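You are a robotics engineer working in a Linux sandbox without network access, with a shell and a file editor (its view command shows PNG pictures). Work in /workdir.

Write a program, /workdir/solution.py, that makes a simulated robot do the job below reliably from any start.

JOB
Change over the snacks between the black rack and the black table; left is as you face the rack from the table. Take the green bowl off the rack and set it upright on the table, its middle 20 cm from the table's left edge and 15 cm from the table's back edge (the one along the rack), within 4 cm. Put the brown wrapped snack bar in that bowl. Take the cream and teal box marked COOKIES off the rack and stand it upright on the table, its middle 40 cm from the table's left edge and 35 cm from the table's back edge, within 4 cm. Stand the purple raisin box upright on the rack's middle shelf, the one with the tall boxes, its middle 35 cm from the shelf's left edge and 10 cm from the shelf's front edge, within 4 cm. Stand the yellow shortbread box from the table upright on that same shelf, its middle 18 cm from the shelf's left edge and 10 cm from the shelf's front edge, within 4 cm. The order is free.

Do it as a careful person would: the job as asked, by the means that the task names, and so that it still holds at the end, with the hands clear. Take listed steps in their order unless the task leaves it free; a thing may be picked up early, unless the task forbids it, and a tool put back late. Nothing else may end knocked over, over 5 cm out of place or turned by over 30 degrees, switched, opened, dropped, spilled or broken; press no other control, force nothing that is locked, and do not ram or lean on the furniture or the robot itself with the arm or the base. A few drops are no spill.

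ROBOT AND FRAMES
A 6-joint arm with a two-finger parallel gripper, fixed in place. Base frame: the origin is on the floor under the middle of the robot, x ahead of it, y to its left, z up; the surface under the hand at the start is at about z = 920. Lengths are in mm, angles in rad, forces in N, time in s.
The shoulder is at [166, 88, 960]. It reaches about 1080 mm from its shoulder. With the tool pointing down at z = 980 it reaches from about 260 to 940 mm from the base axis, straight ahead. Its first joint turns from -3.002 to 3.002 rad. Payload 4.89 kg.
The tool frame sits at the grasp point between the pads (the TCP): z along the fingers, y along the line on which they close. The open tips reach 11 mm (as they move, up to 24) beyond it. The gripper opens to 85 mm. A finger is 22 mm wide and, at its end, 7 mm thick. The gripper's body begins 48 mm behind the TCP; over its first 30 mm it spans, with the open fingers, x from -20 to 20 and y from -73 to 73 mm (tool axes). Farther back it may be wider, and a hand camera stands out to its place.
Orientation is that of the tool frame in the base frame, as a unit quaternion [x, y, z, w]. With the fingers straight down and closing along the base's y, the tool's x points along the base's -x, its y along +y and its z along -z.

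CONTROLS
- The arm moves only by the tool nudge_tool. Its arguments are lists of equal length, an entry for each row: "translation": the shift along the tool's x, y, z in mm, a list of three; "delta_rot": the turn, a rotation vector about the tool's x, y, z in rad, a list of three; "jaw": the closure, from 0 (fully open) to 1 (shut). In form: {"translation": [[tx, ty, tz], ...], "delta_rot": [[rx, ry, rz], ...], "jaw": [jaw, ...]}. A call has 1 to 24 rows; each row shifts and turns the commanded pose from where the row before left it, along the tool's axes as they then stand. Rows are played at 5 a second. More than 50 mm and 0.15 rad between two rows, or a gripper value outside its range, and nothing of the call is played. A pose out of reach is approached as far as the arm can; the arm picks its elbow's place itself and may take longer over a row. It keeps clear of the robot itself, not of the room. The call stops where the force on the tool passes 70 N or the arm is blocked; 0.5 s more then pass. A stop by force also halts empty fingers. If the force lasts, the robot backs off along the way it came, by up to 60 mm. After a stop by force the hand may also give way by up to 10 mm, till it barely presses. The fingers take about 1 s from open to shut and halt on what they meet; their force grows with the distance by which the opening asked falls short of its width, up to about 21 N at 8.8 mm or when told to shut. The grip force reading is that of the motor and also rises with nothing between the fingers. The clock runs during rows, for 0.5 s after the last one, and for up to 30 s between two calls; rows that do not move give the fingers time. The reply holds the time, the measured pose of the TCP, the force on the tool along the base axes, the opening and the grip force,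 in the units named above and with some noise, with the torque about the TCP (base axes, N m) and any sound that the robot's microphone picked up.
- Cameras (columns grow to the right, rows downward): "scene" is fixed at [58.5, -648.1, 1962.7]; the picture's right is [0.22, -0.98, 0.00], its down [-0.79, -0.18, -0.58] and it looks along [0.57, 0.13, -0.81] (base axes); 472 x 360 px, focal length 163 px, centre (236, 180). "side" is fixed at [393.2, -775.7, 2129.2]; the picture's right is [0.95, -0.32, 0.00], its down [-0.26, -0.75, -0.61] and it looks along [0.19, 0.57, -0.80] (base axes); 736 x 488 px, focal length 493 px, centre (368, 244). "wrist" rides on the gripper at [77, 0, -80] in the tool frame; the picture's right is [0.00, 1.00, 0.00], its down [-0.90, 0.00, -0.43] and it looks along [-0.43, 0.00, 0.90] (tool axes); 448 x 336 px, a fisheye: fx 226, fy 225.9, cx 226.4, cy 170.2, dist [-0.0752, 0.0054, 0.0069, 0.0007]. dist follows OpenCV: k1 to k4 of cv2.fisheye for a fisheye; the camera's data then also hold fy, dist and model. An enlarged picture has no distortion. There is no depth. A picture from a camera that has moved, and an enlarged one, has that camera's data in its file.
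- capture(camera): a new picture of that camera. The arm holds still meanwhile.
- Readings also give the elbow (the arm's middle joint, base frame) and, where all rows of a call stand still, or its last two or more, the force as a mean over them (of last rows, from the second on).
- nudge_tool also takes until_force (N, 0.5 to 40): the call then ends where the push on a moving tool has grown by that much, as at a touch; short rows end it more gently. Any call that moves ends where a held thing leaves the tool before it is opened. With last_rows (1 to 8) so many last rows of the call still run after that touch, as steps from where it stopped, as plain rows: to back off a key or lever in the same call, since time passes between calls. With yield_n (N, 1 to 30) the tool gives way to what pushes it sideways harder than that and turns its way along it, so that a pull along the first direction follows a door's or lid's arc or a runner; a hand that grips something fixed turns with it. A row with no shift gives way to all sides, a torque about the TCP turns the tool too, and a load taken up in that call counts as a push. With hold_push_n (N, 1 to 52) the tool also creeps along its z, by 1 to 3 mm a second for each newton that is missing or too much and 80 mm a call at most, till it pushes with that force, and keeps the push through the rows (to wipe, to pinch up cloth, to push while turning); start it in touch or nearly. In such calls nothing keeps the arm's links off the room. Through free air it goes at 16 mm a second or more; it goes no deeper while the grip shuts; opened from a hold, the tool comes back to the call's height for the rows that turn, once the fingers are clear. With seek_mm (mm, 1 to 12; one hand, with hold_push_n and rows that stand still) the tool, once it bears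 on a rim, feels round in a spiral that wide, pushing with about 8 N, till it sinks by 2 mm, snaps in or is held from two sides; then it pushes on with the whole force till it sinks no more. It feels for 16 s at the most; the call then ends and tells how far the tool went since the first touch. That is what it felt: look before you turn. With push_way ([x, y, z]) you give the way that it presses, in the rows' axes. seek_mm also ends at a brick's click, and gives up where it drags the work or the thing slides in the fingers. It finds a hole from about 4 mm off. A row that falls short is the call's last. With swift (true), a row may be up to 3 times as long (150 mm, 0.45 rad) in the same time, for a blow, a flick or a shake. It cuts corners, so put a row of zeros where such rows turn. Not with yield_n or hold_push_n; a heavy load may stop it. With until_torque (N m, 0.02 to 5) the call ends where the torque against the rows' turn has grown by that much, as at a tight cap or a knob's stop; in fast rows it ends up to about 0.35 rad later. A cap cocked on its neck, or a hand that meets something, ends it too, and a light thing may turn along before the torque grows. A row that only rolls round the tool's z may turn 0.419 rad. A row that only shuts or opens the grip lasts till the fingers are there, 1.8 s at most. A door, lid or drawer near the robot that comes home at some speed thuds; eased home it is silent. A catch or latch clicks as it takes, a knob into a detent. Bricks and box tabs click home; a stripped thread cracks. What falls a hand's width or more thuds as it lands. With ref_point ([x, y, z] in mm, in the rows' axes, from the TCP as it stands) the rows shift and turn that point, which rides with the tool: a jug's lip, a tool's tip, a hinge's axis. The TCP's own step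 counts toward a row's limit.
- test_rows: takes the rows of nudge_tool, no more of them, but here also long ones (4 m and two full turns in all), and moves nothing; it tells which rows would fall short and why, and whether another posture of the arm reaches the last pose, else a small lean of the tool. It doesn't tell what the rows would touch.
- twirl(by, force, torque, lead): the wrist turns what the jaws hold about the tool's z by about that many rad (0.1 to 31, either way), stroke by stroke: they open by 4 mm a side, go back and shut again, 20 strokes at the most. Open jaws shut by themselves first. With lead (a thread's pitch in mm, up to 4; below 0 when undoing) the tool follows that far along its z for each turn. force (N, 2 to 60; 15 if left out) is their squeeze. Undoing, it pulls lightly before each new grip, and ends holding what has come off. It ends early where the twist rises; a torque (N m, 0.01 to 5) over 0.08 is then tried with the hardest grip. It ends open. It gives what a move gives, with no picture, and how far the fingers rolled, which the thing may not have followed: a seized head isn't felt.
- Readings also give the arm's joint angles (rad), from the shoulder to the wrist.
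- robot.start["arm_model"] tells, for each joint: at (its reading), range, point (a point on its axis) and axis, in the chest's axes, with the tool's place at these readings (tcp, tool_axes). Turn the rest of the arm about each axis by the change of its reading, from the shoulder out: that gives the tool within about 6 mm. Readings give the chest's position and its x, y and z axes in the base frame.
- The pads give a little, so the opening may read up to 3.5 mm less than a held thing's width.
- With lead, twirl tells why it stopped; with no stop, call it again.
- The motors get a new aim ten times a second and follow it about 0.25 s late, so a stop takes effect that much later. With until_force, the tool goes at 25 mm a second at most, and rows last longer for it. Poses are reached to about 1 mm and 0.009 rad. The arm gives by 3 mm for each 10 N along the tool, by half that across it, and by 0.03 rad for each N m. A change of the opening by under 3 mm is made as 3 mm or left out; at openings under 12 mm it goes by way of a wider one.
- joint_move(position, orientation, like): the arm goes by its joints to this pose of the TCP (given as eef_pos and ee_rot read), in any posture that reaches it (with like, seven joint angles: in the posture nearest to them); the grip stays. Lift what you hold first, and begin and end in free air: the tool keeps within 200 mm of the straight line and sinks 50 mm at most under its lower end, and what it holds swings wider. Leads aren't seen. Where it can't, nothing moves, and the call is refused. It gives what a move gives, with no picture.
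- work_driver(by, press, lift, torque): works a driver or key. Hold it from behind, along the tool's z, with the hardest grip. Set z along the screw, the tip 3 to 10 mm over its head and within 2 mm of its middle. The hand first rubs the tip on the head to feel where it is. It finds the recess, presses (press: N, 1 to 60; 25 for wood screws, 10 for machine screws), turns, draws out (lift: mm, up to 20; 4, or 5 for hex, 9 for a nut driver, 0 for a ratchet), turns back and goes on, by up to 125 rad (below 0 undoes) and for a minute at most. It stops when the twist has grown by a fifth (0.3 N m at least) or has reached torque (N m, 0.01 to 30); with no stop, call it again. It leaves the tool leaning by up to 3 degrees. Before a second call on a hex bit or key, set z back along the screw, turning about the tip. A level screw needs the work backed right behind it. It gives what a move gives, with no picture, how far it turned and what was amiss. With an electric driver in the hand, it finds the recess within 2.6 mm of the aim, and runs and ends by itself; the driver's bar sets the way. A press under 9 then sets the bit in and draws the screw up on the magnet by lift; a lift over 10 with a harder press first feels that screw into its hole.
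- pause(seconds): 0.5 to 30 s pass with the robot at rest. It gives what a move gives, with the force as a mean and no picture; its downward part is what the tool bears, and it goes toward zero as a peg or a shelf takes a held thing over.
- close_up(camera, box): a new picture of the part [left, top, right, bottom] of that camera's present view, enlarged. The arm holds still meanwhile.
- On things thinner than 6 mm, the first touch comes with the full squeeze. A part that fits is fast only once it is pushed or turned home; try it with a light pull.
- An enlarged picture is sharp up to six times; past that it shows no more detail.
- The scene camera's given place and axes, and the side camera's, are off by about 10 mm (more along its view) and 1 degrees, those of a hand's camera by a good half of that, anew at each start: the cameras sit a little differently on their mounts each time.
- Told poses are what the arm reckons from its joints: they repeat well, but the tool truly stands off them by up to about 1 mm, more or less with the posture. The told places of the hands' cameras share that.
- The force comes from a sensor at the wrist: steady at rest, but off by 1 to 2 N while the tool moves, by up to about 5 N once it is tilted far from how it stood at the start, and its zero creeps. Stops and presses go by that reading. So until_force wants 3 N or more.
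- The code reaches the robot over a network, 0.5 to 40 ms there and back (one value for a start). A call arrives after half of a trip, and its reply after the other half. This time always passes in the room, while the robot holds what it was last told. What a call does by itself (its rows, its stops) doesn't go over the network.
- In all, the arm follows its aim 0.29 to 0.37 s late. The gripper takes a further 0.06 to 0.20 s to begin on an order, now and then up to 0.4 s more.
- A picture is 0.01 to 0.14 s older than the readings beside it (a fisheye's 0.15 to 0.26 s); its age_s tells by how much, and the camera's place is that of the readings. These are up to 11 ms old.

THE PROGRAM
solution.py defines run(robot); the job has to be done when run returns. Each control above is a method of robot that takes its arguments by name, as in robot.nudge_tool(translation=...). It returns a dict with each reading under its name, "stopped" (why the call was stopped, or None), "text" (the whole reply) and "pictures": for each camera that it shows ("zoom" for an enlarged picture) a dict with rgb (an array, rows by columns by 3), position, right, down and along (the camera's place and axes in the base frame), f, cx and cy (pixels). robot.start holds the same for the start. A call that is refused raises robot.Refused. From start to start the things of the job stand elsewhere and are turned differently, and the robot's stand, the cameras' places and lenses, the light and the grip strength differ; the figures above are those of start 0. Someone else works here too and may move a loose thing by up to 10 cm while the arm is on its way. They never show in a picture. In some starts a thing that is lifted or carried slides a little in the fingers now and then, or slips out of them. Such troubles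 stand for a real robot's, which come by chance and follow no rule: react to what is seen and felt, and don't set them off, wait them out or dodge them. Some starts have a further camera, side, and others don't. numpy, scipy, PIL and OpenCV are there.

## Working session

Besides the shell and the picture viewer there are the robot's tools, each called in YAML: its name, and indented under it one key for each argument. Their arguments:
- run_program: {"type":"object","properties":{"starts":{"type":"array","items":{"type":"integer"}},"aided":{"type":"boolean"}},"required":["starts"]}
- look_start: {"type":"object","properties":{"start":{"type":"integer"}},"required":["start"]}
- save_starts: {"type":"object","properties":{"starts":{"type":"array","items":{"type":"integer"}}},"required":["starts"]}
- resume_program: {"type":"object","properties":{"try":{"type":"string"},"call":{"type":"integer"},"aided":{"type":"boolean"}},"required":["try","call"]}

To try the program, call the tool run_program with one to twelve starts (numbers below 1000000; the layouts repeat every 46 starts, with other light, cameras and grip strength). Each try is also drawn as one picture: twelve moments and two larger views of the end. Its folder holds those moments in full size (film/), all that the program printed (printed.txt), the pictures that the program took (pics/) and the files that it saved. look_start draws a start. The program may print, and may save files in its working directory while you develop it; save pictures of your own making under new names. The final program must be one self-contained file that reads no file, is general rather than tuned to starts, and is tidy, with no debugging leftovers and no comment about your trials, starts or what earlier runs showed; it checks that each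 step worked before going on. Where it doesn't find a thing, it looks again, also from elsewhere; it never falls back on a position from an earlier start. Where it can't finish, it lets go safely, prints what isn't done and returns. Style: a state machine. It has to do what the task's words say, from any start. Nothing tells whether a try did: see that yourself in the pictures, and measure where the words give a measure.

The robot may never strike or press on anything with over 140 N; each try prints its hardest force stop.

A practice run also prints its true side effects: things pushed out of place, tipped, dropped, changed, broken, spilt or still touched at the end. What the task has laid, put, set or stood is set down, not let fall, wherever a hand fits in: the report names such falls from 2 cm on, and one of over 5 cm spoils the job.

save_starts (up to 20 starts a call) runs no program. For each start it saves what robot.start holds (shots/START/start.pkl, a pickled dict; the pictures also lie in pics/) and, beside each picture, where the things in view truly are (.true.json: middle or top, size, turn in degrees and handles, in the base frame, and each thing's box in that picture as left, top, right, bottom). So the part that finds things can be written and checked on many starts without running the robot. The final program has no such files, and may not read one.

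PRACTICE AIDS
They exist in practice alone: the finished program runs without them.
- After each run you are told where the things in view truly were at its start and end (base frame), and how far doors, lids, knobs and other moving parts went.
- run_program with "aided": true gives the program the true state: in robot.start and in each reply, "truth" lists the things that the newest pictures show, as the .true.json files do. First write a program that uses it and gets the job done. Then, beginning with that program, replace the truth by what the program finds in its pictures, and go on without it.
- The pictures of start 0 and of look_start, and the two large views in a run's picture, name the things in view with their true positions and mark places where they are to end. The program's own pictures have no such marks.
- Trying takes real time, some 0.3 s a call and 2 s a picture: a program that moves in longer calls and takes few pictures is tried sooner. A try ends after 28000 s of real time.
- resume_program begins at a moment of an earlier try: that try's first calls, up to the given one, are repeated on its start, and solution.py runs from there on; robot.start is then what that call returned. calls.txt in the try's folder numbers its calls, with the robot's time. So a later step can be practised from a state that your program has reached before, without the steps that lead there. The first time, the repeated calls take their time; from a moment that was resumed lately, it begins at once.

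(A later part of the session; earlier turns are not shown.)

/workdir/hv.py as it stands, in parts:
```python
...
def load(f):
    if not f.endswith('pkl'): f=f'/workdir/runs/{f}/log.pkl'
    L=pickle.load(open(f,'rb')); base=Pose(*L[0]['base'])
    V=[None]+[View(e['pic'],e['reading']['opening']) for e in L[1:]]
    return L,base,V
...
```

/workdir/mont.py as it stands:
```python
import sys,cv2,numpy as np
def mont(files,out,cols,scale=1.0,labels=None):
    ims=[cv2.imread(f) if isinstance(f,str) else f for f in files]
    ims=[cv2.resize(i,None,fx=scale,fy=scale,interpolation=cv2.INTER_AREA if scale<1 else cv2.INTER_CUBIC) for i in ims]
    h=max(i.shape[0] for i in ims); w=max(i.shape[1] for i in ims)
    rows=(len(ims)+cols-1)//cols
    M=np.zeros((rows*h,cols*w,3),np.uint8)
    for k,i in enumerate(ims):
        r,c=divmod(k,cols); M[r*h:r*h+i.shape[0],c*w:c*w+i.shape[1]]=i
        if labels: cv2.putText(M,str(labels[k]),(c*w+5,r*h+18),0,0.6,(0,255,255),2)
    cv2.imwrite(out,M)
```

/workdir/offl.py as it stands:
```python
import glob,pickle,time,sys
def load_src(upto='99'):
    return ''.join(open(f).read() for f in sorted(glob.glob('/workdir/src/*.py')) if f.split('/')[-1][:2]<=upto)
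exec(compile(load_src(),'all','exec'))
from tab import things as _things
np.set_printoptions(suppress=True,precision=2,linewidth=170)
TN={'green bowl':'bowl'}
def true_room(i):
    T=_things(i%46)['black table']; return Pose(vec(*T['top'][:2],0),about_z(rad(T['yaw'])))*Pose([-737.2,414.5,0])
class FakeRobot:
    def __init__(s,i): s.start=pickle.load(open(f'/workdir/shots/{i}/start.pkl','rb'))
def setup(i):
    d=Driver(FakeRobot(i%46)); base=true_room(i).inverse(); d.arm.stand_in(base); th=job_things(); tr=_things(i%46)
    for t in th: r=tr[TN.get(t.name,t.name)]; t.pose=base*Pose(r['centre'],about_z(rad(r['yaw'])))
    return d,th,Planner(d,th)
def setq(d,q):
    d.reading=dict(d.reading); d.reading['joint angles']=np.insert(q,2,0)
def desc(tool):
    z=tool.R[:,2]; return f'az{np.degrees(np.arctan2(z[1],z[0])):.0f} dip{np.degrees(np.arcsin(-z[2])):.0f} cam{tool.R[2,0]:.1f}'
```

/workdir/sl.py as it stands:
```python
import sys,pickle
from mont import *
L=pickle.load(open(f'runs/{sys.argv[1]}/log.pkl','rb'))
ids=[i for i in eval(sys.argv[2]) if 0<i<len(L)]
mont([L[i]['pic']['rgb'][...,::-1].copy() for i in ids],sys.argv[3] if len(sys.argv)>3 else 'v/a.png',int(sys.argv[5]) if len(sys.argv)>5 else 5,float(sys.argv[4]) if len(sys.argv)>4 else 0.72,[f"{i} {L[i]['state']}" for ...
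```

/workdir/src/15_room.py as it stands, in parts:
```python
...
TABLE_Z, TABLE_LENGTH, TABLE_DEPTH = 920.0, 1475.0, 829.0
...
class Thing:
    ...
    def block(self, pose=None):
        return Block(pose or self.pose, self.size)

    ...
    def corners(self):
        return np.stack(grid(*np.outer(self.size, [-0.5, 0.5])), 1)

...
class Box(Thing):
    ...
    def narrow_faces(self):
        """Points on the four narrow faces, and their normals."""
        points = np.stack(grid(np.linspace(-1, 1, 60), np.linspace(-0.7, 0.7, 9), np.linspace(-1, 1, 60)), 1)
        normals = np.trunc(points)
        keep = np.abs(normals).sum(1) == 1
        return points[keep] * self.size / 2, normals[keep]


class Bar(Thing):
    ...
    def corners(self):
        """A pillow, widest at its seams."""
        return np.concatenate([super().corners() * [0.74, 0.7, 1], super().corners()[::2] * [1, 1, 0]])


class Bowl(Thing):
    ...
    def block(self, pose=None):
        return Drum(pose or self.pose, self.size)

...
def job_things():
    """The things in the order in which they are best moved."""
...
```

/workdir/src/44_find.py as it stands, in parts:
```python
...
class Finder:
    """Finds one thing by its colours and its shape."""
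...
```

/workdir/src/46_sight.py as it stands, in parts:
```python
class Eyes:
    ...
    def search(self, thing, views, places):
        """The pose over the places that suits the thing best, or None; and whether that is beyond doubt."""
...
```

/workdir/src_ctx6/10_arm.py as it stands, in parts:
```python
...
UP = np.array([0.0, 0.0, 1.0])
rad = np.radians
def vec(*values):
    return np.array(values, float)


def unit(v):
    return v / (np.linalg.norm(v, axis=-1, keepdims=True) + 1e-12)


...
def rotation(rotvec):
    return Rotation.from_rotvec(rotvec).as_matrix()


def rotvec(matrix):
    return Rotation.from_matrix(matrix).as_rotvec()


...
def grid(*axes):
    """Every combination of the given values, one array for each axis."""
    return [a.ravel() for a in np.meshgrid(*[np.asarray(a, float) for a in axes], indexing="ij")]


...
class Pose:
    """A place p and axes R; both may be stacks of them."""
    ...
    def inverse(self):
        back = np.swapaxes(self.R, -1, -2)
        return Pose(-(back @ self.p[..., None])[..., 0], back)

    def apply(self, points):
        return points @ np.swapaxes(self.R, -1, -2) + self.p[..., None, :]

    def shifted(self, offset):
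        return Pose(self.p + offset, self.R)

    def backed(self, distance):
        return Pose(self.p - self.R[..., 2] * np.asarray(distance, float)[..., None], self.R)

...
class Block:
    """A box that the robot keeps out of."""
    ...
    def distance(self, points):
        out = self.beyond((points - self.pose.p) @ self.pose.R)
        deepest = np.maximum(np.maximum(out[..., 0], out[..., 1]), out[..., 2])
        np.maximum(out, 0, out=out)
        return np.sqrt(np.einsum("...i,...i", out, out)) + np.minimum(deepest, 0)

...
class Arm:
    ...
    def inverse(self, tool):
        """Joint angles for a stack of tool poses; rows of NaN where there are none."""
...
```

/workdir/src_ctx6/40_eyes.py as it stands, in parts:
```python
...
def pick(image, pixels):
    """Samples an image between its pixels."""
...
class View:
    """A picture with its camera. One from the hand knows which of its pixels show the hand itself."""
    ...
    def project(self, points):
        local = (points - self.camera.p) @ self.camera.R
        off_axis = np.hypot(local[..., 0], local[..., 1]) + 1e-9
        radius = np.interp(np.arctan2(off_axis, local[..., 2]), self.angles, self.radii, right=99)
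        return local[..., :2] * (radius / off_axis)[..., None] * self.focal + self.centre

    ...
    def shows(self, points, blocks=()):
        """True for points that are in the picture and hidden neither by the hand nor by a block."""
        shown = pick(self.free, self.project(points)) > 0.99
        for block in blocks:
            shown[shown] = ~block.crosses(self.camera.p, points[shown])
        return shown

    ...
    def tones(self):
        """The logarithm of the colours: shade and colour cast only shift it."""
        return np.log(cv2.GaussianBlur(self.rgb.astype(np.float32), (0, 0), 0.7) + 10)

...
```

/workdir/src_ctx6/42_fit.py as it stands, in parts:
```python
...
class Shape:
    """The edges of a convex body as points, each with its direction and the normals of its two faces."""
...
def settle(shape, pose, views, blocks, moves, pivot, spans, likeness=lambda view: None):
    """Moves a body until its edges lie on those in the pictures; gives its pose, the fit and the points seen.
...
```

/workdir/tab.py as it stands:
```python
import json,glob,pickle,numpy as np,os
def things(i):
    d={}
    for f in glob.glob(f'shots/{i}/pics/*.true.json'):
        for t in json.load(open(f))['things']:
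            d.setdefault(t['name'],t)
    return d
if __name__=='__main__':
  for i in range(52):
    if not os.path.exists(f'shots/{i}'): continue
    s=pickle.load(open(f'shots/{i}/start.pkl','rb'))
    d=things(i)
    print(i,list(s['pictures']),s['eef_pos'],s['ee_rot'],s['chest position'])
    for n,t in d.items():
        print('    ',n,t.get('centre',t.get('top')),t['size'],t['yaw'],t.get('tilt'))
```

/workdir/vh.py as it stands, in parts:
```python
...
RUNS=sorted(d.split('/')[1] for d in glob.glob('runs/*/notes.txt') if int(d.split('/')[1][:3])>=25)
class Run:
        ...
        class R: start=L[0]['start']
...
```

```bash
cd /workdir && head -22 runs/053_start0/printed.txt | cut -c1-170; grep -E "PLAN|took|search|down" runs/053_start0/notes.txt | cut -c1-150 | sed -n 9,36p; python sl.py 053_start0 'range(18,42)' v/a.png 0.56 6
```

```text
  follow 18 cookie box None err [-0.9  1.5  0.7]
The cookie box is not where it was.
  follow 23 cookie box None err [-1.1  2.  -0.1]
The cookie box is not where it was.
  follow 28 cookie box None err [-0.8  0.9  0.2]
   inhand 31 carry [33.  7.  6.] tilt 6 err [-7.  7.  5.] true tilt 45
The cookie box has shifted in the fingers.
   inhand 32 carry [ 55.   1. -23.] tilt 31 err [ 47.   8. -18.] true tilt 45
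The cookie box has shifted in the fingers.
   inhand 33 carry same tilt 31 err [ 46.   7. -18.] true tilt 46
  rolled [-40. -75.  49.] left [-1.  1. 16.] [-0.1  1.9  6.1] None
   inhand 34 set_down [ 38.   2. -26.] tilt 38 err [ 57.   4. -16.] true tilt 41
The cookie box has shifted in the fingers.
  down cookie box dz 17
   inhand 35 lift same tilt 38 err [ 55.   3. -15.] true tilt 44
   inhand 36 carry [13. -0. -5.] tilt 46 err [ 65.   3. -19.] true tilt 47
The cookie box has shifted in the fingers.
   inhand 37 carry same tilt 46 err [ 65.   3. -19.] true tilt 48
  rolled [-21. 140.  68.] left [-0. -1. 15.] [ 0.9 -0.1  5.8] None
   inhand 38 set_down same tilt 0 err [10.  1. 32.] true tilt 44
  down cookie box dz 15
   inhand 79 lift [5. 1. 9.] tilt 12 err [-5.  2.  1.] true tilt 17
[139] down dz -0.0 [-1.1 -0.6 -1.1] 3.2 17.4
[165]   search 15 green bowl 2 merit 2.11 [ 200. -151.  944.] yaw 100 tilt 0 err [-0.5  0.5  0. ]
[183]   search 17 cookie box 2 merit 2.28 [ 475.  184. 1327.] yaw 167 tilt 0 err [-0.9  1.5  0.7]
[183] PLAN cookie box az-13 dip27 cam-0.9 cost28 lowFalse to [ 400. -350.  982.]
[227]   search 20 cookie box 2 merit 2.18 [ 474.  184. 1327.] yaw -13 tilt 0 err [-0.3  1.7  1.1]
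[244]   search 22 cookie box 2 merit 2.13 [ 475.  184. 1327.] yaw 166 tilt 0 err [-1.1  2.  -0.1]
[244] PLAN cookie box az-14 dip27 cam-0.9 cost29 lowFalse to [ 400. -350.  982.]
[295]   search 25 cookie box 2 merit 2.24 [ 475.  185. 1327.] yaw -14 tilt 0 err [-0.7  0.4  0.3]
[314]   search 27 cookie box 2 merit 2.21 [ 475.  185. 1327.] yaw 166 tilt 0 err [-0.8  0.9  0.2]
[314] PLAN cookie box az-14 dip27 cam-0.9 cost28 lowFalse to [ 400. -350.  982.]
[343] took 34.7 5.7 give 0.46
[386]    inhand 34 set_down [ 38.   2. -26.] tilt 38 err [ 57.   4. -16.] true tilt 41
[386] down dz 16.6 [ 0.4 -0.2 -0.7] 34.7 6.1
[386]   down cookie box dz 17
[436]    inhand 38 set_down same tilt 0 err [10.  1. 32.] true tilt 44
[436] down dz 15.2 [ 0.1  0.5 -0.3] 34.7 6.3
[436]   down cookie box dz 15
[453]   search 40 cookie box 2 merit 2.06 [ 414. -414.  982.] yaw 101 tilt 0 err [1.  1.6 0.5]
[453] PLAN cookie box az101 dip65 cam-0.4 cost14 lowFalse to [ 400. -350.  982.]
[470] took 34.7 5.9 give 0.46
[485] down dz 0.4 [-0.3 -0.3 -1.9] 34.7 5.5
[506]   search 46 cookie box 2 merit 2.23 [ 400. -349.  982.] yaw 120 tilt 0 err [ 0.6  0.8 -0.1]
[525]   search 48 shortbread box 2 merit 2.07 [ 549. -265.  958.] yaw 69 tilt 0 err [-0.9  1.1 -0.5]
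[543]   search 50 raisin box 2 merit 2.19 [ 215. -298.  988.] yaw 79 tilt 0 err [ 0.3  1.8 -0.1]
[543] PLAN raisin box az79 dip21 cam-0.9 cost6 lowFalse to [ 269.  139. 1332.]
[560] took 34.4 7.5 give 0.46
[581] down dz 0.1 [-0.2  1.1  0.6] 34.4 7.3
[603]   search 57 raisin box 2 merit 1.88 [ 269.  138. 1332.] yaw 90 tilt 0 err [ 2.2  1.1 -0.1]
```

View /workdir/v/a.png

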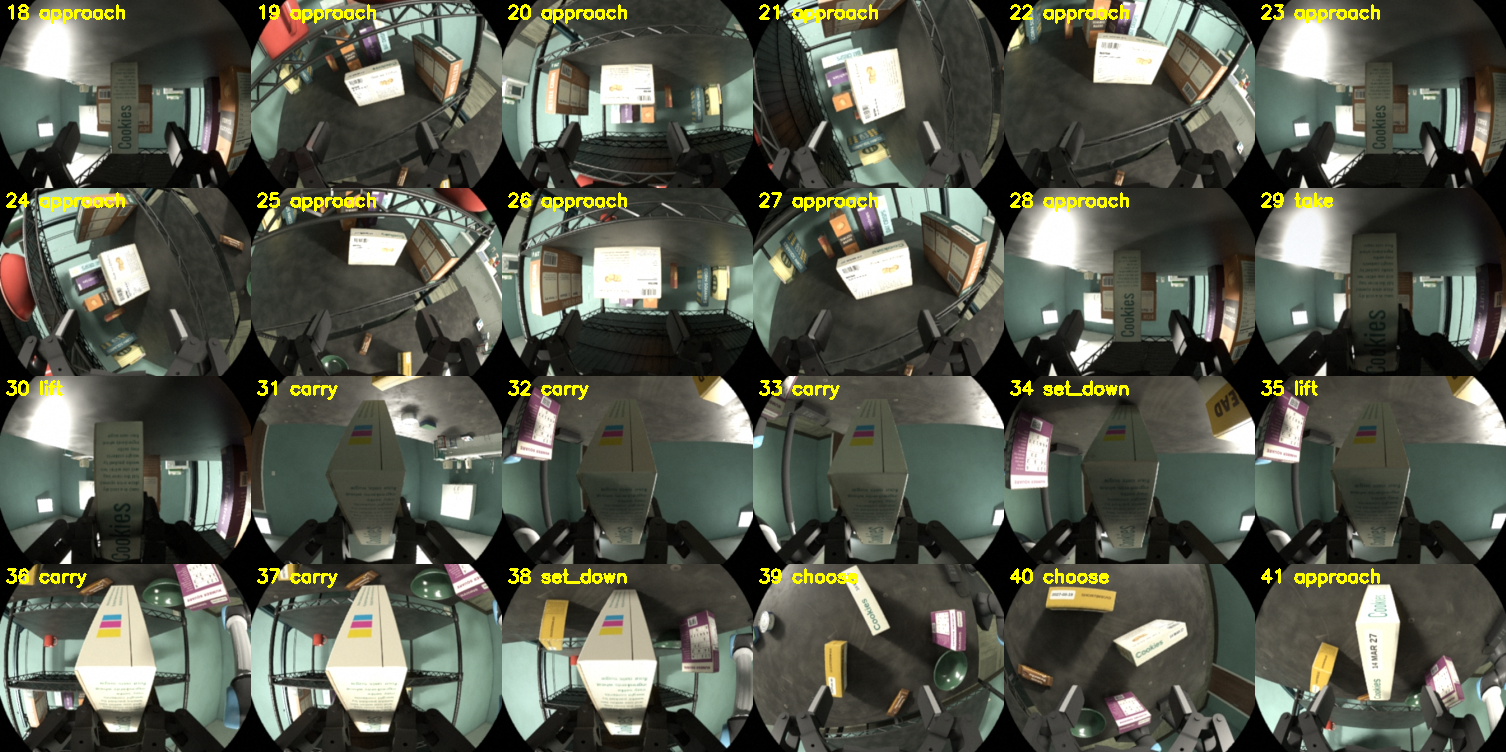

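```bash
cd /workdir && cat > ih6.py <<'E'
from vh import *
def build(rx):
    C=[]
    for name in RUNS:
        if not re.search(rx,name): continue
        r=Run(name); ref=None
        for i,l in enumerate(r.L):
            if not i or not l.get('hold') or not l['thing'].endswith('box'): continue
            rd=l['reading']; tool=r.base*Pose(rd['eef_pos'],Rotation.from_quat(rd['ee_rot']).as_matrix())
            v=View(l['pic']); v.camera=r.V[i].camera
            if l['state']=='take': ref=(v,Pose(*l['hold'])); continue
            if 'before' not in l: continue
            t=l['alltruth'][l['thing']]; c=r.base.apply(vec(*t['centre'])[None])[0]
            C.append(dict(name=name[4:],i=i,box=l['thing'],tool=(tool.p,tool.R),reading=rd,base=(r.base.p,r.base.R),cast=r.E.cast,pic=l['pic'],cam=(v.camera.p,v.camera.R),rpic=dict(ref[0].pic) if 0 else r.L[[k for k in range(i) if k and r.L[k]['state']=='take'][-1]]['pic'],rcam=(ref[0].camera.p,ref[0].camera.R),hold=(ref[1].p,ref[1].R),c=c,tilt=t.get('tilt',0),start=name))
    return C
if __name__=='__main__':
    C=build(sys.argv[1]); pickle.dump(C,open('ih.pkl','wb')); print(len(C))
E
python ih6.py '05[3-9]'; cat > ih7.py <<'E'
from offl import *
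import os
C=pickle.load(open('ih.pkl','rb')); T={t.name:t for t in job_things()}
def views(c):
    a=View(c['rpic']); a.camera=Pose(*c['rcam']); b=View(c['pic']); b.camera=Pose(*c['cam']); return a,b
def truth(c):
    tool=Pose(*c['tool']); pose=tool*Pose(*c['hold']); axis=tool.R[:,1]*np.sign(np.cross(pose.p-tool.p,tool.R[:,1])[2])
    a=rad(np.arange(-10,90,.5)); R=rotation(np.outer(a,axis))@pose.R; t=np.degrees(np.arccos(R[:,2,2].clip(-1,1)))
    k=np.argmin(np.abs(t-c['tilt'])+.02*np.abs(np.degrees(a))+5*(a<-.02)); return Pose(c['c'],R[k]),np.degrees(a[k])
def evaluate(f,sel=slice(None),show=18):
    E=[]; t0=time.time()
    for c in C[sel]:
        box=T[c['box']]; tool=Pose(*c['tool']); hold=Pose(*c['hold']); a,b=views(c); tp,ang=truth(c)
        p=f(box,tool,hold,a,b,c['cast']); e=np.linalg.norm(p.apply(box.corners())-tp.apply(box.corners()),axis=1).max(); E.append(e)
        if e>show: print('  ',c['name'],c['i'],box.name[:5],'true turn %.0f shift %.0f'%(ang,np.linalg.norm((tool*hold).p-tp.p)),'err %.0f'%e,((p.p-tp.p)@tool.R).round(),'dturn %.0f'%np.degrees(rotvec(p.R@tp.R.T)@tool.R[:,1]))
    print(len(E),np.percentile(E,[50,75,90,95,100]).round(),'%.2fs'%((time.time()-t0)/len(E)))
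def est(box,tool,hold,before,view,cast,turns=range(0,80,13),drops=(0,18,36,54),W=.4,first=14,LK=1):
        likeness = Finder(box, cast).likeness(TABLE_Z) if LK else lambda v:None
        shape, palm = Shape(box.corners() * [1, 1 - 3 / box.width, 1], 7), Block(tool * Pose([0, 0, -100]), [60, 150, 100])
        pose, axis = tool * hold, tool.R[:, 1]
        faces, normals = box.narrow_faces()
        def looks(view, pose):
            points = pose.apply(faces)
            facing = (unit(view.camera.p - points) * (normals @ pose.R.T)).sum(1) > 0.2
            return pick(cv2.GaussianBlur(view.tones.min(-1), (0, 0), 2), view.project(points)), facing & view.shows(points)
        old, was_shown = looks(before, before.camera * view.camera.inverse() * pose)
        moves, found = np.kron(np.diag([1, 1 / 110]), tool.R.T), []
        for turn, drop in zip(*grid(rad(turns) * np.sign(np.cross(pose.p - tool.p, axis)[2]), drops)):
            guess = Pose(tool.p - UP * drop, rotation(axis * turn)) * pose.shifted(-tool.p)
            for span in (first if turn or drop else 6, 7, 3):
                for free, span in (([0, 2, 4], span), ([1, 3, 5], 2)):
                    guess, fit, count = settle(shape, guess, [view], [palm], moves[free], tool.p, [span], likeness)
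            for option in [guess] if found else [pose, guess]:
                new, shown = looks(view, option)
                both = shown & was_shown
                alike = np.corrcoef(old[both], new[both])[0, 1] if both.sum() > 40 else 0.2
                if not found or (count > 15 and box.block(option).distance(tool.backed(-8).p) < 12):
                    found.append((fit + W * alike, option))
        return max(found, key=lambda entry: entry[0])[1]
if __name__=='__main__':
    evaluate(est)
E
python ih7.py
```

```text
142
   start0 30 cooki true turn 7 shift 7 err 19 [-7. -0. -3.] dturn -7
   start0 31 cooki true turn 45 shift 40 err 19 [ -6.   0. -16.] dturn 2
   start0 32 cooki true turn 45 shift 40 err 136 [ 60.   2. -31.] dturn 41
   start0 33 cooki true turn 46 shift 41 err 60 [19. -2.  0.] dturn -24
   start0 34 cooki true turn 40 shift 37 err 146 [ 70.   7. -36.] dturn 41
   start0 35 cooki true turn 44 shift 39 err 143 [ 62.  -1. -32.] dturn 44
   start1023 21 cooki true turn 30 shift 30 err 29 [-11.   3.  -9.] dturn -8
   start1023 39 short true turn 13 shift 12 err 30 [-9. -0. -7.] dturn -13
   start111 20 cooki true turn 9 shift 8 err 24 [-8.  1. -1.] dturn -9
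   start111 21 cooki true turn 15 shift 13 err 40 [-13.   1.   0.] dturn -15
   start111 73 short true turn 24 shift 20 err 31 [ -9.   4. -10.] dturn -12
   start111 112 short true turn 36 shift 30 err 28 [-10.   4.  -7.] dturn -10
   start111 113 short true turn 35 shift 30 err 37 [-13.   3. -11.] dturn -13
   start2 20 cooki true turn 7 shift 7 err 19 [-6.  0. -4.] dturn -7
   start4 39 cooki true turn 40 shift 43 err 30 [-14.  -1.  -2.] dturn -9
   start4 40 cooki true turn 41 shift 44 err 64 [-28.  -2.  -6.] dturn -20
   start4 55 short true turn 8 shift 11 err 23 [  4.   1. -11.] dturn 8
142 [  5.   9.  19.  31. 146.] 0.78s
```

```bash
cd /workdir; ls; wc -l src/*.py; cat mk.sh; cat dev_tail.py
```

```text
__pycache__
b1.py
b2.py
b3.py
b4.py
b5.py
c1.py
cal0.py
camlib.py
cmp.py
cols.npy
d1.py
dev_tail.py
dev_truth_eyes.py
dx0_0.npy
dx0_1.npy
e1.py
e2.py
e3.py
e7.py
e8.py
ed.py
ex_base.py
exp_base.py
f1.py
f2.py
f3.py
f4.py
f5.py
g1.py
hv.py
ih.pkl
ih.py
ih2.py
ih3.py
ih4.py
ih5.py
ih6.py
ih7.py
k1.py
kin0.py
lay.py
m1.py
m2.py
m3.py
mk.sh
mk_aided.sh
mont.py
mounts.pkl
o1.py
o1.txt
o2.txt
offl.py
p1.py
p1a.txt
p1a_old.txt
p1b.sh
p1b.txt
p1b_old.txt
p2.py
p3.py
p4.py
p5.py
p6.py
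p6.sh
p6a.txt
p6b.txt
p7.py
peek.py
peek2.py
pics
pr.pkl
pr.py
pr2.py
pr3.pkl
pr3.py
pr4.py
probe_tail.py
r1.py
r2.py
r3.py
r4.py
r5.py
r6.py
room0.py
runs
s1.py
sc.py
shots
showlog.py
sl.py
solution.py
src
src_ctx3
src_ctx4
src_ctx5
src_ctx6
start0
t1.py
t2.pkl
t2.py
t2s.py
t3.py
t4.py
t5.py
t6.py
t7.py
t8.py
t9.pkl
t9.py
tab.py
tab2.py
v
v1.py
vf.pkl
vf.py
vf2.pkl
vf2.py
vf3.py
vf4.py
vh.py
vs.py
vs0.pkl
vs1.pkl
x1.py
x2.py
x3.py
x4.py
    25 src/00_head.py
   283 src/10_arm.py
   177 src/15_room.py
   233 src/20_motion.py
   339 src/30_plan.py
   153 src/40_eyes.py
    83 src/42_fit.py
   106 src/44_find.py
   148 src/46_sight.py
   393 src/50_job.py
  1940 total
cat src/*.py dev_tail.py > solution.py; python -m py_compile solution.py


WEAK={'cookie box':7.,'shortbread box':5.5,'raisin box':7.}
def run(robot):
    import time,traceback,pickle,inspect
    np.set_printoptions(suppress=True,precision=1,linewidth=200)
    TN={'green bowl':'bowl'}; j=Job(robot); t0=time.time(); E=j.eyes; d=j.driver; tr={}; LOG=[]; TXT=[]; S={}
    def note(*a): TXT.append('[%.0f] '%d.reading['t']+' '.join(str(x) for x in a))
    def say(*a): print(*a); note(*a)
    aided='truth' in robot.start
    def upd(truth):
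        for t in truth or []:
            if 'centre' in t and not(t['name']=='bowl' and t['centre'][2]>1580): tr[t['name']]=t
    base=None
    if aided:
        T=[t for t in robot.start['truth'] if t['name']=='black table'][0]; upd(robot.start['truth'])
        base=(Pose(vec(*T['top'][:2],0),about_z(rad(T['yaw'])))*Pose([-737.2,414.5,0])).inverse()
    LOG.append(dict(start=robot.start,base=base and (base.p,base.R)))
    def err(thing,pose):
        t=tr.get(TN.get(thing.name,thing.name))
        if t is None or pose is None: return None
        q=j.arm.base*Pose(t['centre'],about_z(rad(t['yaw'])))
        return vec(*((pose.p-q.p)@q.R)[:2],0 if isinstance(thing,Bowl) else np.degrees(wrap(pose.yaw-q.yaw,np.pi)))
    cap=robot.capture
    class R:
        Refused=robot.Refused
        def __getattr__(s,k): return getattr(robot,k)
        def capture(s,**k):
            r=cap(**k); upd(r.get('truth'))
            LOG.append(dict(pic=r['pictures']['wrist'],truth=r.get('truth'),alltruth=dict(tr),reading={k:x for k,x in d.reading.items() if k not in('pictures','truth','text')},state=S.get('s'),thing=j.thing and j.thing.name,hold=j.hold and (j.hold.p,j.hold.R),
              caller=[f.function for f in inspect.stack()[2:6]],poses={t.name:t.pose and (t.pose.p,t.pose.R) for t in j.things},mybase=(j.arm.base.p,j.arm.base.R),mount=E.mount))
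            return r
    d.robot=R()
    def hook(obj,name,after):
        f=getattr(obj,name)
        def g(*a,**k):
            if obj is j and not a: S['s']=name if name in STATES else S.get('s')
            r=f(*a,**k); after(r,*a,**k); return r
        g.__name__=name; setattr(obj,name,g)
    STATES='find_room survey choose approach swing_round take lift carry roll_upright set_down release recover inspect give_up finish'.split()
    def st(name):
        def after(n):
            if name=='choose' and n.__name__=='approach' and j.plan.grip is None: say('  STROKE',j.thing.pose.p,np.degrees(j.thing.pose.yaw).round(),j.plan.stroke.tool.p,j.plan.stroke.tool.R.round(2).tolist())
            elif name=='choose' and n.__name__=='approach':
                z=j.plan.grip.tool.R[:,2]; note(f'PLAN {j.thing.name} az{np.degrees(np.arctan2(z[1],z[0])):.0f} dip{np.degrees(np.arcsin(-z[2])):.0f} cam{j.plan.grip.tool.R[2,0]:.1f} cost{j.plan.grip.cost:.0f} low{j.plan.low} to {j.plan.place.pose.p.round()}')
            if name=='roll_upright': say('  rolled',(j.place.touch.p-j.place.tool.p).round(),'left',(d.tool.p-j.place.tool.p).round(),d.force,d.reading['stopped'] and d.reading['stopped'][:50])
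            if name=='take':
                note('took',d.opening,d.grip,'give %.2f'%d.give)
                if j.thing.grip_force and abs(d.grip-j.thing.grip_force)>5: say('  grip',j.thing.name,d.grip,d.opening)
            if name=='set_down':
                dz=d.tool.p[2]-j.place.tool.p[2]; note('down dz %.1f'%dz,d.force,d.opening,d.grip)
                if abs(dz)>12: say('  down',j.thing.name,'dz %.0f'%dz)
        return after
    for n in STATES: hook(j,n,st(n))
    def a_tune(fit,*a):
        e=base and (j.arm.base*base.inverse()); S['room']=e and vec(*(e.apply(vec(300,-150,0)[None])[0]-[300,-150,0])[:2],np.degrees(e.yaw))
        note('tune',len(E.first_views),'fit %.2f'%fit,'mount',E.mount,'roomerr',S['room'])
        if fit<(0.75 if len(E.first_views)<6 else .92) or (e and np.abs(S['room']).max()>(25 if len(E.first_views)<6 else 6)): say('  tune',len(E.first_views),'fit %.2f'%fit,S['room'])
    hook(E,'fit_table',a_tune)
    ref=Finder.refine
    def refine(s,*a,**k):
        r=ref(s,*a,**k); S.setdefault('m',[]).append((r[1],r[0])); return r
    Finder.refine=refine
    def a_search(r,thing,views,places):
        M=S.pop('m'); m=max([x[0] for x in M if x[1] is r[0]] or [x[0] for x in M]); e=err(thing,r[0])
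        t=('search',len(LOG)-1,thing.name,len(views),'merit %.2f'%m,r[0] and r[0].p.round(),r[0] and 'yaw %.0f tilt %.0f'%(np.degrees(r[0].yaw),np.degrees(r[0].tilt)),'err',e)
        (say if not r[1] or (e is not None and np.abs(e).max()>(7 if len(views)==2 else 15)) else note)(' ',*t)
    hook(E,'search',a_search)
    hook(E,'follow',lambda r,thing,*a: (note if r is thing.pose and np.abs(err(thing,r) if aided else 0).max()<12 else say)('  follow',len(LOG)-1,thing.name,'same' if r is thing.pose else r and (r.p-thing.pose.p).round(),'err',err(thing,thing.pose)))
    hook(E,'misses',lambda r,thing,*a: r and say('  misses',len(LOG)-1,thing.name,err(thing,thing.pose)))
    def a_play(r,tools,jaws=None,**o):
        tx=d.reading['text']
        if 'leant' in tx or 'thud' in tx: say('  TEXT',S.get('s'),[l for l in tx.split('\n') if 'leant' in l or 'thud' in l])
        if (r and not o) or (not r and np.linalg.norm(d.tool.p-tools.p[-1])>6): say('  PLAY',S.get('s'),str(r)[:60],d.tool.p,'aim',tools.p[-1],'' if r else (d.joints.round(2).tolist(),d.reading['text'][-300:]))
    hook(d,'play',a_play)
    def a_hand(r,box,hold,before,view):
        e=d.tool*r; t=tr.get(box.name); ex=''
        if t: c=j.arm.base.apply(vec(*t['centre'])[None])[0]; ex=('err',((e.p-c)@d.tool.R).round(),'true tilt',t.get('tilt',0))
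        LOG[-1]['before']=[i for i,l in enumerate(LOG) if i and l['pic']['rgb'] is not None and np.array_equal(l['pic']['rgb'],before.rgb)][0]
        (note if r is hold and (not t or np.linalg.norm(e.p-c)<12) else say)('   inhand',len(LOG)-1,S.get('s'),'same' if r is hold else (r.p-hold.p).round(),'tilt %.0f'%np.degrees(e.tilt),*ex)
    hook(E,'in_hand',a_hand)
    hook(E,'way_up',lambda r,box,views: say('  way_up',len(LOG)-1,box.name,len(views),r,'tilt %.0f'%np.degrees(box.pose.tilt)))
    for t in j.things: t.grip_force=WEAK.get(t.name,t.grip_force)
    hook(d,'set_opening',lambda r,o,**k: S.get('s')=='take' and note('   ask %.1f'%o,d.opening,d.grip))
    try: j.run()
    except Exception: traceback.print_exc()
    print('t %.0f real %.0f pics %d'%(d.reading['t'],time.time()-t0,len(LOG)),'room',S.get('room'))
    LOG[0]['final']=(j.arm.base.p,j.arm.base.R,E.mount)
    pickle.dump(LOG,open('log.pkl','wb')); open('notes.txt','w').write('\n'.join(TXT)+'\n')
```

```bash
cd /workdir; cat src/50_job.py
```

```text
# ----------------------------------------------------------------------------
# The job
# ----------------------------------------------------------------------------
class Job:
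    """A state machine: each state is a method that returns the next one."""
    GOAL_TOLERANCE, MAY_BE_MOVED, POOR_PLAN = 27.0, 100.0, 50.0
    TRIES_EACH, MOST_TROUBLES = 8, 25
    # Drawn-in postures from which the hand camera looks round without coming near any furniture.
    LOOKOUTS = np.array([(0.2, -0.66, 1.45, 1.5, 1.85, -2.45), (-0.7, -0.66, 1.45, 1.6, 1.95, -2.45),
                         (-0.75, -0.66, 1.45, 1.5, 2.25, -2.45)])
    # For each top, the points to look at in a search, and from how far.
    SWEEPS = {TABLE_Z: ([(250, -480, TABLE_Z), (550, -300, TABLE_Z), (300, -180, TABLE_Z)], 480),
              SHELF_Z: ([(230, 190, SHELF_Z + 30), (470, 170, SHELF_Z + 50), (370, 200, SHELF_Z + 40)], 380)}

    def __init__(self, robot):
        self.robot, self.things, self.driver = robot, job_things(), Driver(robot)
        self.arm, self.planner = self.driver.arm, Planner(self.driver, self.things)
        self.eyes, self.bowl, self.bar = Eyes(self.driver, self.things), self.things[0], self.things[-1]
        self.tries, self.parked, self.alarms = Counter(), Counter(), Counter()
        self.troubles, self.room_found, self.checked, self.slipped = 0, False, set(), set()
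        self.thing = self.plan = self.hold = self.hold_view = self.place = None

    def run(self):
        state = self.find_room
        while state is not None:
            try:
                state = state()
            except (Trouble, self.robot.Refused) as trouble:
                print(f"{state.__name__}: {trouble}")
                self.troubles += 1
                state = self.recover if self.troubles < self.MOST_TROUBLES else \
                    self.give_up if self.troubles == self.MOST_TROUBLES else self.finish

    # States ------------------------------------------------------------------
    def find_room(self):
        """Draws the arm in, looks round and finds the table; each new attempt tips the camera further."""
        self.driver.gauge_grip()
        space, q = Space(self.arm, [], FULL_OPENING), self.driver.joints
        for posture in [[max(q[0], -0.8), *FOLDED[1:5], q[5]], *self.LOOKOUTS - vec(0, 0, 0, 0.15, 0, 0) * self.troubles]:
            self.travel(space.by_joints(self.driver.joints, posture), space)
            self.eyes.snap()
        self.room_found = self.eyes.find_room()
        if not self.room_found:
            raise Trouble("the table is not to be made out")
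        return self.survey

    def survey(self):
        """Looks over the table and the shelf for the things."""
        self.sweep(TABLE_Z, least_gap=45)
        self.room_found = self.eyes.tune()
        if not self.room_found:
            raise Trouble("the table is not where it seemed to be")
        views = {TABLE_Z: self.eyes.first_views[:], SHELF_Z: self.sweep(SHELF_Z)}
        for thing in self.things:
            thing.pose, sure = self.eyes.search(thing, views[thing.top], places_on(thing.top, 13))
            thing.doubt = 0.0 if sure else 25.0
        return self.choose

    def choose(self):
        """Picks the next thing to move and plans how; only if none can go to its goal is one put aside."""
        self.update()
        for make_room in (False, True):
            for thing in self.things:
                if not self.is_waiting(thing) or (thing is self.bar and self.is_waiting(self.bowl) and not make_room):
                    continue
                self.update(thing, self.bowl if thing is self.bar else thing)
                self.plan = self.plan_for(thing, make_room) if self.is_waiting(thing) else None
                if self.plan is not None:
                    self.thing = thing
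                    self.tries[thing] += 1
                    return self.approach
        return self.inspect

    def approach(self):
        """Takes the open hand to just before the thing, and looks whether it is still there."""
        thing, path = self.thing, self.plan.path
        space = self.planner.space(thing.open_to)
        self.checked.clear()
        self.driver.set_opening(thing.open_to)
        self.travel(path, space)
        if self.eyes.follow(thing, self.eyes.snap()) is thing.pose or self.alarms[thing] >= 2:
            return self.swing_round if self.plan.grip is None else self.take
        print(f"The {thing.name} is not where it was.")
        before, thing.doubt = thing.pose, self.MAY_BE_MOVED
        near = Space(self.arm, [thing.whereabouts()], thing.open_to).gaps(path) < 24
        self.travel(path[max(np.argmax(near) - 2, 0):][::-1], space)
        self.driver.set_opening(FULL_OPENING)
        self.update(thing)
        self.alarms[thing] += thing.pose is not None and thing.strayed(before) < 10
        return self.choose

    def swing_round(self):
        """Turns a box with a stroke of the shut fingers."""
        stroke, line = self.plan.stroke, self.driver.line
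        self.thing.doubt = 40.0
        self.driver.set_opening(0)
        if not line(stroke.tool, 5, until_force=6):
            line(stroke.tool.shifted(stroke.pull), 4, until_force=8)
            line(self.driver.tool.towards(stroke.tool, 0.15), 5)
        line(self.driver.tool.shifted(stroke.before.p - stroke.tool.p), 8)
        self.driver.set_opening(FULL_OPENING)
        return self.choose

    def take(self):
        """Closes in and grips."""
        thing, grip = self.thing, self.plan.grip
        thing.doubt = 30.0
        if self.driver.line(grip.tool, 5, until_force=6):
            raise Trouble(f"the hand met something on its way to the {thing.name}")
        if thing.grip_force is None:
            self.driver.set_opening(0)
        else:
            self.driver.squeeze(thing.width - thing.pad_give, thing.grip_force)
        if not self.is_holding(thing):
            raise Trouble(f"the fingers did not close on the {thing.name}")
        self.hold = grip.hold
        self.hold_view = self.eyes.capture() if isinstance(thing, Box) and not self.plan.low else None
        return self.lift

    def lift(self):
        raised = self.planner.lift_off(self.thing, self.driver.tool, self.hold, self.plan.low)
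        if raised is not None:
            self.check(self.driver.line(raised, 6))
        self.has_shifted()
        return self.carry

    def carry(self):
        """Takes the held thing to just over its place, with a look at it before the last stretch and after it."""
        thing, plan, joints = self.thing, self.plan, self.driver.joints
        unswung = Pose(np.zeros(3), plan.grip.hold.R @ self.hold.R.T) * self.hold
        places = self.planner.places(thing, unswung, plan.poses, plan.pose_cost, joints, plan.low, self.hold)
        for i in [i for i in (0, 3, 12, 40) if i < len(places)]:
            path = self.planner.carry_route(thing, self.hold, joints, places[i], plan.low)
            if path is not None:
                self.place = places[i]
                far = np.flatnonzero(np.linalg.norm(self.arm.forward(path).p - self.place.above.p, axis=1) > 200)
                for leg in [path[:far[-1] + 1], path[far[-1]:]] if self.hold_view and len(far) > 8 else [path]:
                    self.travel(leg, self.planner.carrying(thing, self.hold), 0.7)
                    if self.has_shifted():
                        return self.carry
                self.check_bowl()
                return self.roll_upright if np.linalg.norm(self.place.touch.p - self.place.tool.p) > 22 else self.set_down
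        raise Trouble(f"there is no way to carry the {thing.name}")

    def roll_upright(self):
        """Stands a box that has swung down in the fingers on its lowest edge, and rolls it back over that edge."""
        place, driver, shares = self.place, self.driver, np.linspace(0, 1, 13)[1:, None]
        driver.line(place.touch.shifted(-UP * 8), 4, until_force=4)
        self.check()
        turns = rotation(shares * rotvec(place.pose.R @ (place.touch * self.hold).R.T))
        arc = place.edge + turns @ (place.touch.p - place.edge) + (1 - shares) * (driver.tool.p - place.touch.p)
        driver.play(Pose(arc + shares * UP * 12, np.tile(place.tool.R, (len(arc), 1, 1))), until_force=15)
        self.hold = place.tool.inverse() * place.pose
        return self.set_down

    def set_down(self):
        """Lowers the thing until it touches; a touch that comes early has to come twice, with the thing standing flat."""
        touched_at = -np.inf
        for height, step in ((20, 5), (-14, 1.8), (-14, 1.8), (-40, 1.8), (-70, 1.8)):
            stopped = self.driver.line(self.place.tool.shifted(UP * height), step, until_force=4)
            self.check()
            if stopped:
                height = self.driver.tool.p[2] - self.place.tool.p[2]
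                if height < 7:
                    return self.release
                if abs(height - touched_at) < 2.5:
                    self.check_bowl()
                    self.has_shifted()
                    tipped = self.place.pose.R @ (self.driver.tool * self.hold).R.T
                    return self.lift if Pose(np.zeros(3), tipped).tilt > rad(12) else self.release
                touched_at = height
        raise Trouble(f"the {self.thing.name} did not touch down")

    def release(self):
        thing, place = self.thing, self.place
        self.driver.set_opening(thing.release_to, rows=4)
        self.let_go(doubt=12.0)
        self.slipped.discard(thing)
        self.check(self.driver.line(self.driver.tool.shifted(place.after.p - place.tool.p), 10))
        self.driver.set_opening(FULL_OPENING)
        return self.choose

    def recover(self):
        """Goes on with a thing that is still in the hand; else draws the hand back to look anew."""
        thing = self.thing
        if not self.room_found:
            return self.find_room if self.troubles < 3 else self.finish
        if self.hold is not None and self.is_holding(thing):
            self.plan.troubles += 1
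            if self.plan.troubles > 1:
                self.divert(thing.top if self.plan.low or self.plan.troubles > 3 else TABLE_Z)
            return self.lift if self.plan.troubles < 6 else self.give_up
        if self.hold is not None:
            self.let_go(self.MAY_BE_MOVED)
            self.slipped.add(thing)
        self.draw_back()
        return self.choose

    def inspect(self):
        """Looks at all that has not been seen since the last move; what is not right is taken up again."""
        seen = len(self.checked)
        self.update(*self.things)
        return self.choose if len(self.checked) > seen else self.finish

    def give_up(self):
        """Lowers a held thing on to whatever is under it and lets go."""
        if self.hold is not None:
            if self.is_holding(self.thing) and not self.driver.line(self.driver.tool.shifted(-UP * 500), 3, until_force=5):
                return self.finish
            self.let_go(self.MAY_BE_MOVED)
            self.draw_back()
        return self.finish

    def finish(self):
        undone = [thing.name for thing in self.things if not self.is_done(thing)]
        print("Not done: " + ", ".join(undone) if undone else "All done.")

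    # What the states know ----------------------------------------------------
    def is_done(self, thing):
        if thing.pose is None or thing.doubt:
            return False
        if thing is self.bar:
            return self.bowl.contains(thing.pose)
        offset = thing.pose.p - UP * thing.size[2] / 2 - thing.goal
        return thing.upright and np.hypot(*offset[:2]) < self.GOAL_TOLERANCE and abs(offset[2]) < 15

    def is_waiting(self, thing):
        """A thing that has slipped from the fingers is set down anew even if it landed on its goal."""
        if thing.pose is None or self.tries[thing] >= self.TRIES_EACH:
            return False
        return thing in self.slipped or not self.is_done(thing)

    def is_holding(self, thing):
        return self.driver.grip > 3 and max(thing.width - 9, 1.5) < self.driver.opening < thing.width + 7

    def check(self, stopped=None):
        if self.hold is not None and not self.is_holding(self.thing):
            raise Trouble(f"the {self.thing.name} has left the fingers")
        if stopped:
            raise Trouble(stopped)

    def check_bowl(self):
        """Looks whether the bowl is still under the bar; if it is not, the bar goes back on the table for now."""
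        bowl, bar = self.bowl, self.bar
        if self.thing is bar and bowl.contains(self.place.pose) and self.alarms[bar, bowl] < 2:
            pose = self.eyes.follow(bowl, self.eyes.snap(), [bar.block(self.driver.tool * self.hold)])
            if pose is not bowl.pose:
                bowl.pose, bowl.doubt = pose or bowl.pose, 15.0 if pose else self.MAY_BE_MOVED
                self.alarms[bar, bowl] += 1
                self.divert(TABLE_Z)
                raise Trouble("the bowl is not where it was")

    def has_shifted(self):
        """Looks whether a held box has slid or swung in the fingers, and notes how it now hangs."""
        if self.hold_view is None:
            return False
        view = self.eyes.capture()
        self.check()
        hold = self.eyes.in_hand(self.thing, self.hold, self.hold_view, view)
        if hold is self.hold:
            return False
        print(f"The {self.thing.name} has shifted in the fingers.")
        self.plan.shifts += 1
        self.hold, self.hold_view = hold, view if self.plan.shifts < 8 else None
        return True

    def divert(self, top):
        """Changes the plan: the held thing is to be put aside on a top."""
        self.plan.poses, self.plan.pose_cost = self.planner.parking_poses(self.thing, top)

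    def plan_for(self, thing, make_room):
        """A good transfer to the goal; failing that, one to a place from which the thing is easier to take."""
        if thing is self.bar and self.bowl.pose is None:
            return None
        plan, is_box = self.planner.transfer(thing, *self.planner.goal_poses(thing)), isinstance(thing, Box)
        if plan and (plan.cost < self.POOR_PLAN or not is_box or thing.on_shelf or self.parked[thing]):
            return plan
        if self.is_done(thing) or self.parked[thing] >= 4:
            return plan
        if not make_room and not (is_box and thing.on_shelf):
            return None
        parking = self.planner.parking_poses(thing, thing.top)
        detour = self.planner.transfer(thing, *parking)
        if not detour and is_box and thing.on_shelf and thing.upright:
            detour = self.planner.transfer(thing, *parking, pinch=True) or self.planner.stroke(thing)
        self.parked[thing] += bool(detour)
        return detour or plan

    # Moving ------------------------------------------------------------------
    def travel(self, path, space, pace=1.0):
        self.check(self.driver.follow(path, pace * np.interp(space.gaps(path), [10, 50], [0.35, 0.95])))

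    def let_go(self, doubt):
        """Notes that the thing is out of the hand, somewhere near where it was held."""
        thing = self.thing
        thing.pose, thing.doubt, self.hold = thing.resting(self.driver.tool * self.hold), doubt, None

    def draw_back(self):
        """Opens the hand and takes it away from the thing that it was at."""
        if self.thing is not None:
            self.driver.set_opening(self.thing.open_to, rows=3)
            way_out = self.planner.way_out(self.thing)
            if way_out is not None:
                self.driver.line(way_out, 5, until_force=10)
        self.driver.set_opening(FULL_OPENING)

    # Looking -----------------------------------------------------------------
    def look_at(self, target, distance, hidden=(), least_gap=28, unlike=2, side=None):
        """Takes a picture of a point from the best viewpoint that differs from those of the last pictures."""
        space = self.planner.space(self.driver.opening)
        views = self.planner.viewpoints(target, distance, space, hidden, least_gap, self.eyes.last_views[-unlike:], side)
        for i in [i for i in (0, 10, 50) if i < len(views)]:
            path = space.route(self.driver.joints, views.q[i], max(least_gap - 5, 24))
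            if path is not None:
                self.travel(path, space)
                break
        return self.eyes.snap()

    def sweep(self, top, least_gap=28):
        spots, distance = self.SWEEPS[top]
        return [self.look_at(vec(*spot), distance, least_gap=least_gap) for spot in spots]

    def update(self, *wanted):
        """Looks at the wanted things and at all whose places are in doubt, unless that has just been done."""
        while True:
            due = [thing for thing in self.things if thing not in self.checked
                   and (thing in wanted or thing.pose is None or thing.doubt)]
            if not due:
                return
            thing = max(due, key=lambda thing: thing.doubt)
            if thing is self.bar and self.bowl not in self.checked and self.bowl.contains(thing.pose):
                thing = self.bowl
            self.locate(thing)
            self.checked.add(thing)

    def locate(self, thing):
        """Looks closely where a thing should be and, failing that, searches its own top and then the other."""
        own = thing.top
        for top, lenient in ((None, False), (own, False), (TABLE_Z + SHELF_Z - own, False), (own, True)):
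            if top is not None:
                thing.pose, thing.top = None, top
                thing.pose, thing.doubt = self.eyes.search(thing, self.sweep(top), places_on(top, 13))[0], 25.0
            if thing.pose is not None and self.look_closely(thing, lenient):
                return
        thing.pose, thing.top = None, own

    def look_closely(self, thing, lenient):
        """Fixes a thing's pose from two near views; tells whether it was there.

        If lenient, a doubtful fit will do once other views have given the same pose.
        """
        for attempt in range(3):
            aimed, distance = thing.pose.p, 300 + thing.doubt
            views = [self.look_at(aimed, distance, [thing], unlike=2 + 2 * (attempt > 0)) for _ in range(2)]
            pose, sure = self.eyes.search(thing, views, places_near(aimed, 190))
            shift = np.linalg.norm(pose.p - aimed) if pose else np.inf
            if (sure and distance < 340 and shift < 110) or (lenient and attempt > 0 and shift < 6):
                thing.pose, thing.doubt = pose, 0.0
                self.note_the_rest(thing, views)
                if isinstance(thing, Box) and (thing in self.slipped or not thing.upright):
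                    self.find_way_up(thing, views)
                return True
            if pose is None and attempt > 0:
                break
            thing.pose, thing.doubt = pose or thing.pose, 15.0 if sure else 35.0 if pose else self.MAY_BE_MOVED
        return False

    def find_way_up(self, box, views):
        """Tells the top of a fallen box from its bottom by its print, looking at either broad face if need be."""
        normal = box.pose.R[:, 1] * np.sign((self.arm.pivot + UP * 500 - box.pose.p) @ box.pose.R[:, 1])
        for side in (normal, -normal, normal):
            if not self.eyes.way_up(box, views):
                views = views + [self.look_at(box.pose.p, 280, [box], side=side)]
        if self.eyes.way_up(box, views) < 0:
            box.pose = box.pose * Pose(np.zeros(3), rotation([0, np.pi, 0]))
        self.slipped.add(box)

    def note_the_rest(self, thing, views):
        """Takes from views of one thing what they show of the others."""
        if thing is self.bowl and self.eyes.finds_in(thing, self.bar, views):
            lie = about_z(self.bar.pose.yaw if self.bar.pose else 0)
            self.bar.pose, self.bar.doubt = Pose(thing.pose.p + UP * 12, lie), 0.0
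            self.checked.add(self.bar)
        for other in self.things:
            if other is not thing and other not in self.checked and other.pose is not None and not other.doubt:
                if not (other is self.bar and self.is_done(other)) and self.eyes.misses(other, views):
                    other.doubt = self.MAY_BE_MOVED


def run(robot):
    Job(robot).run()
```

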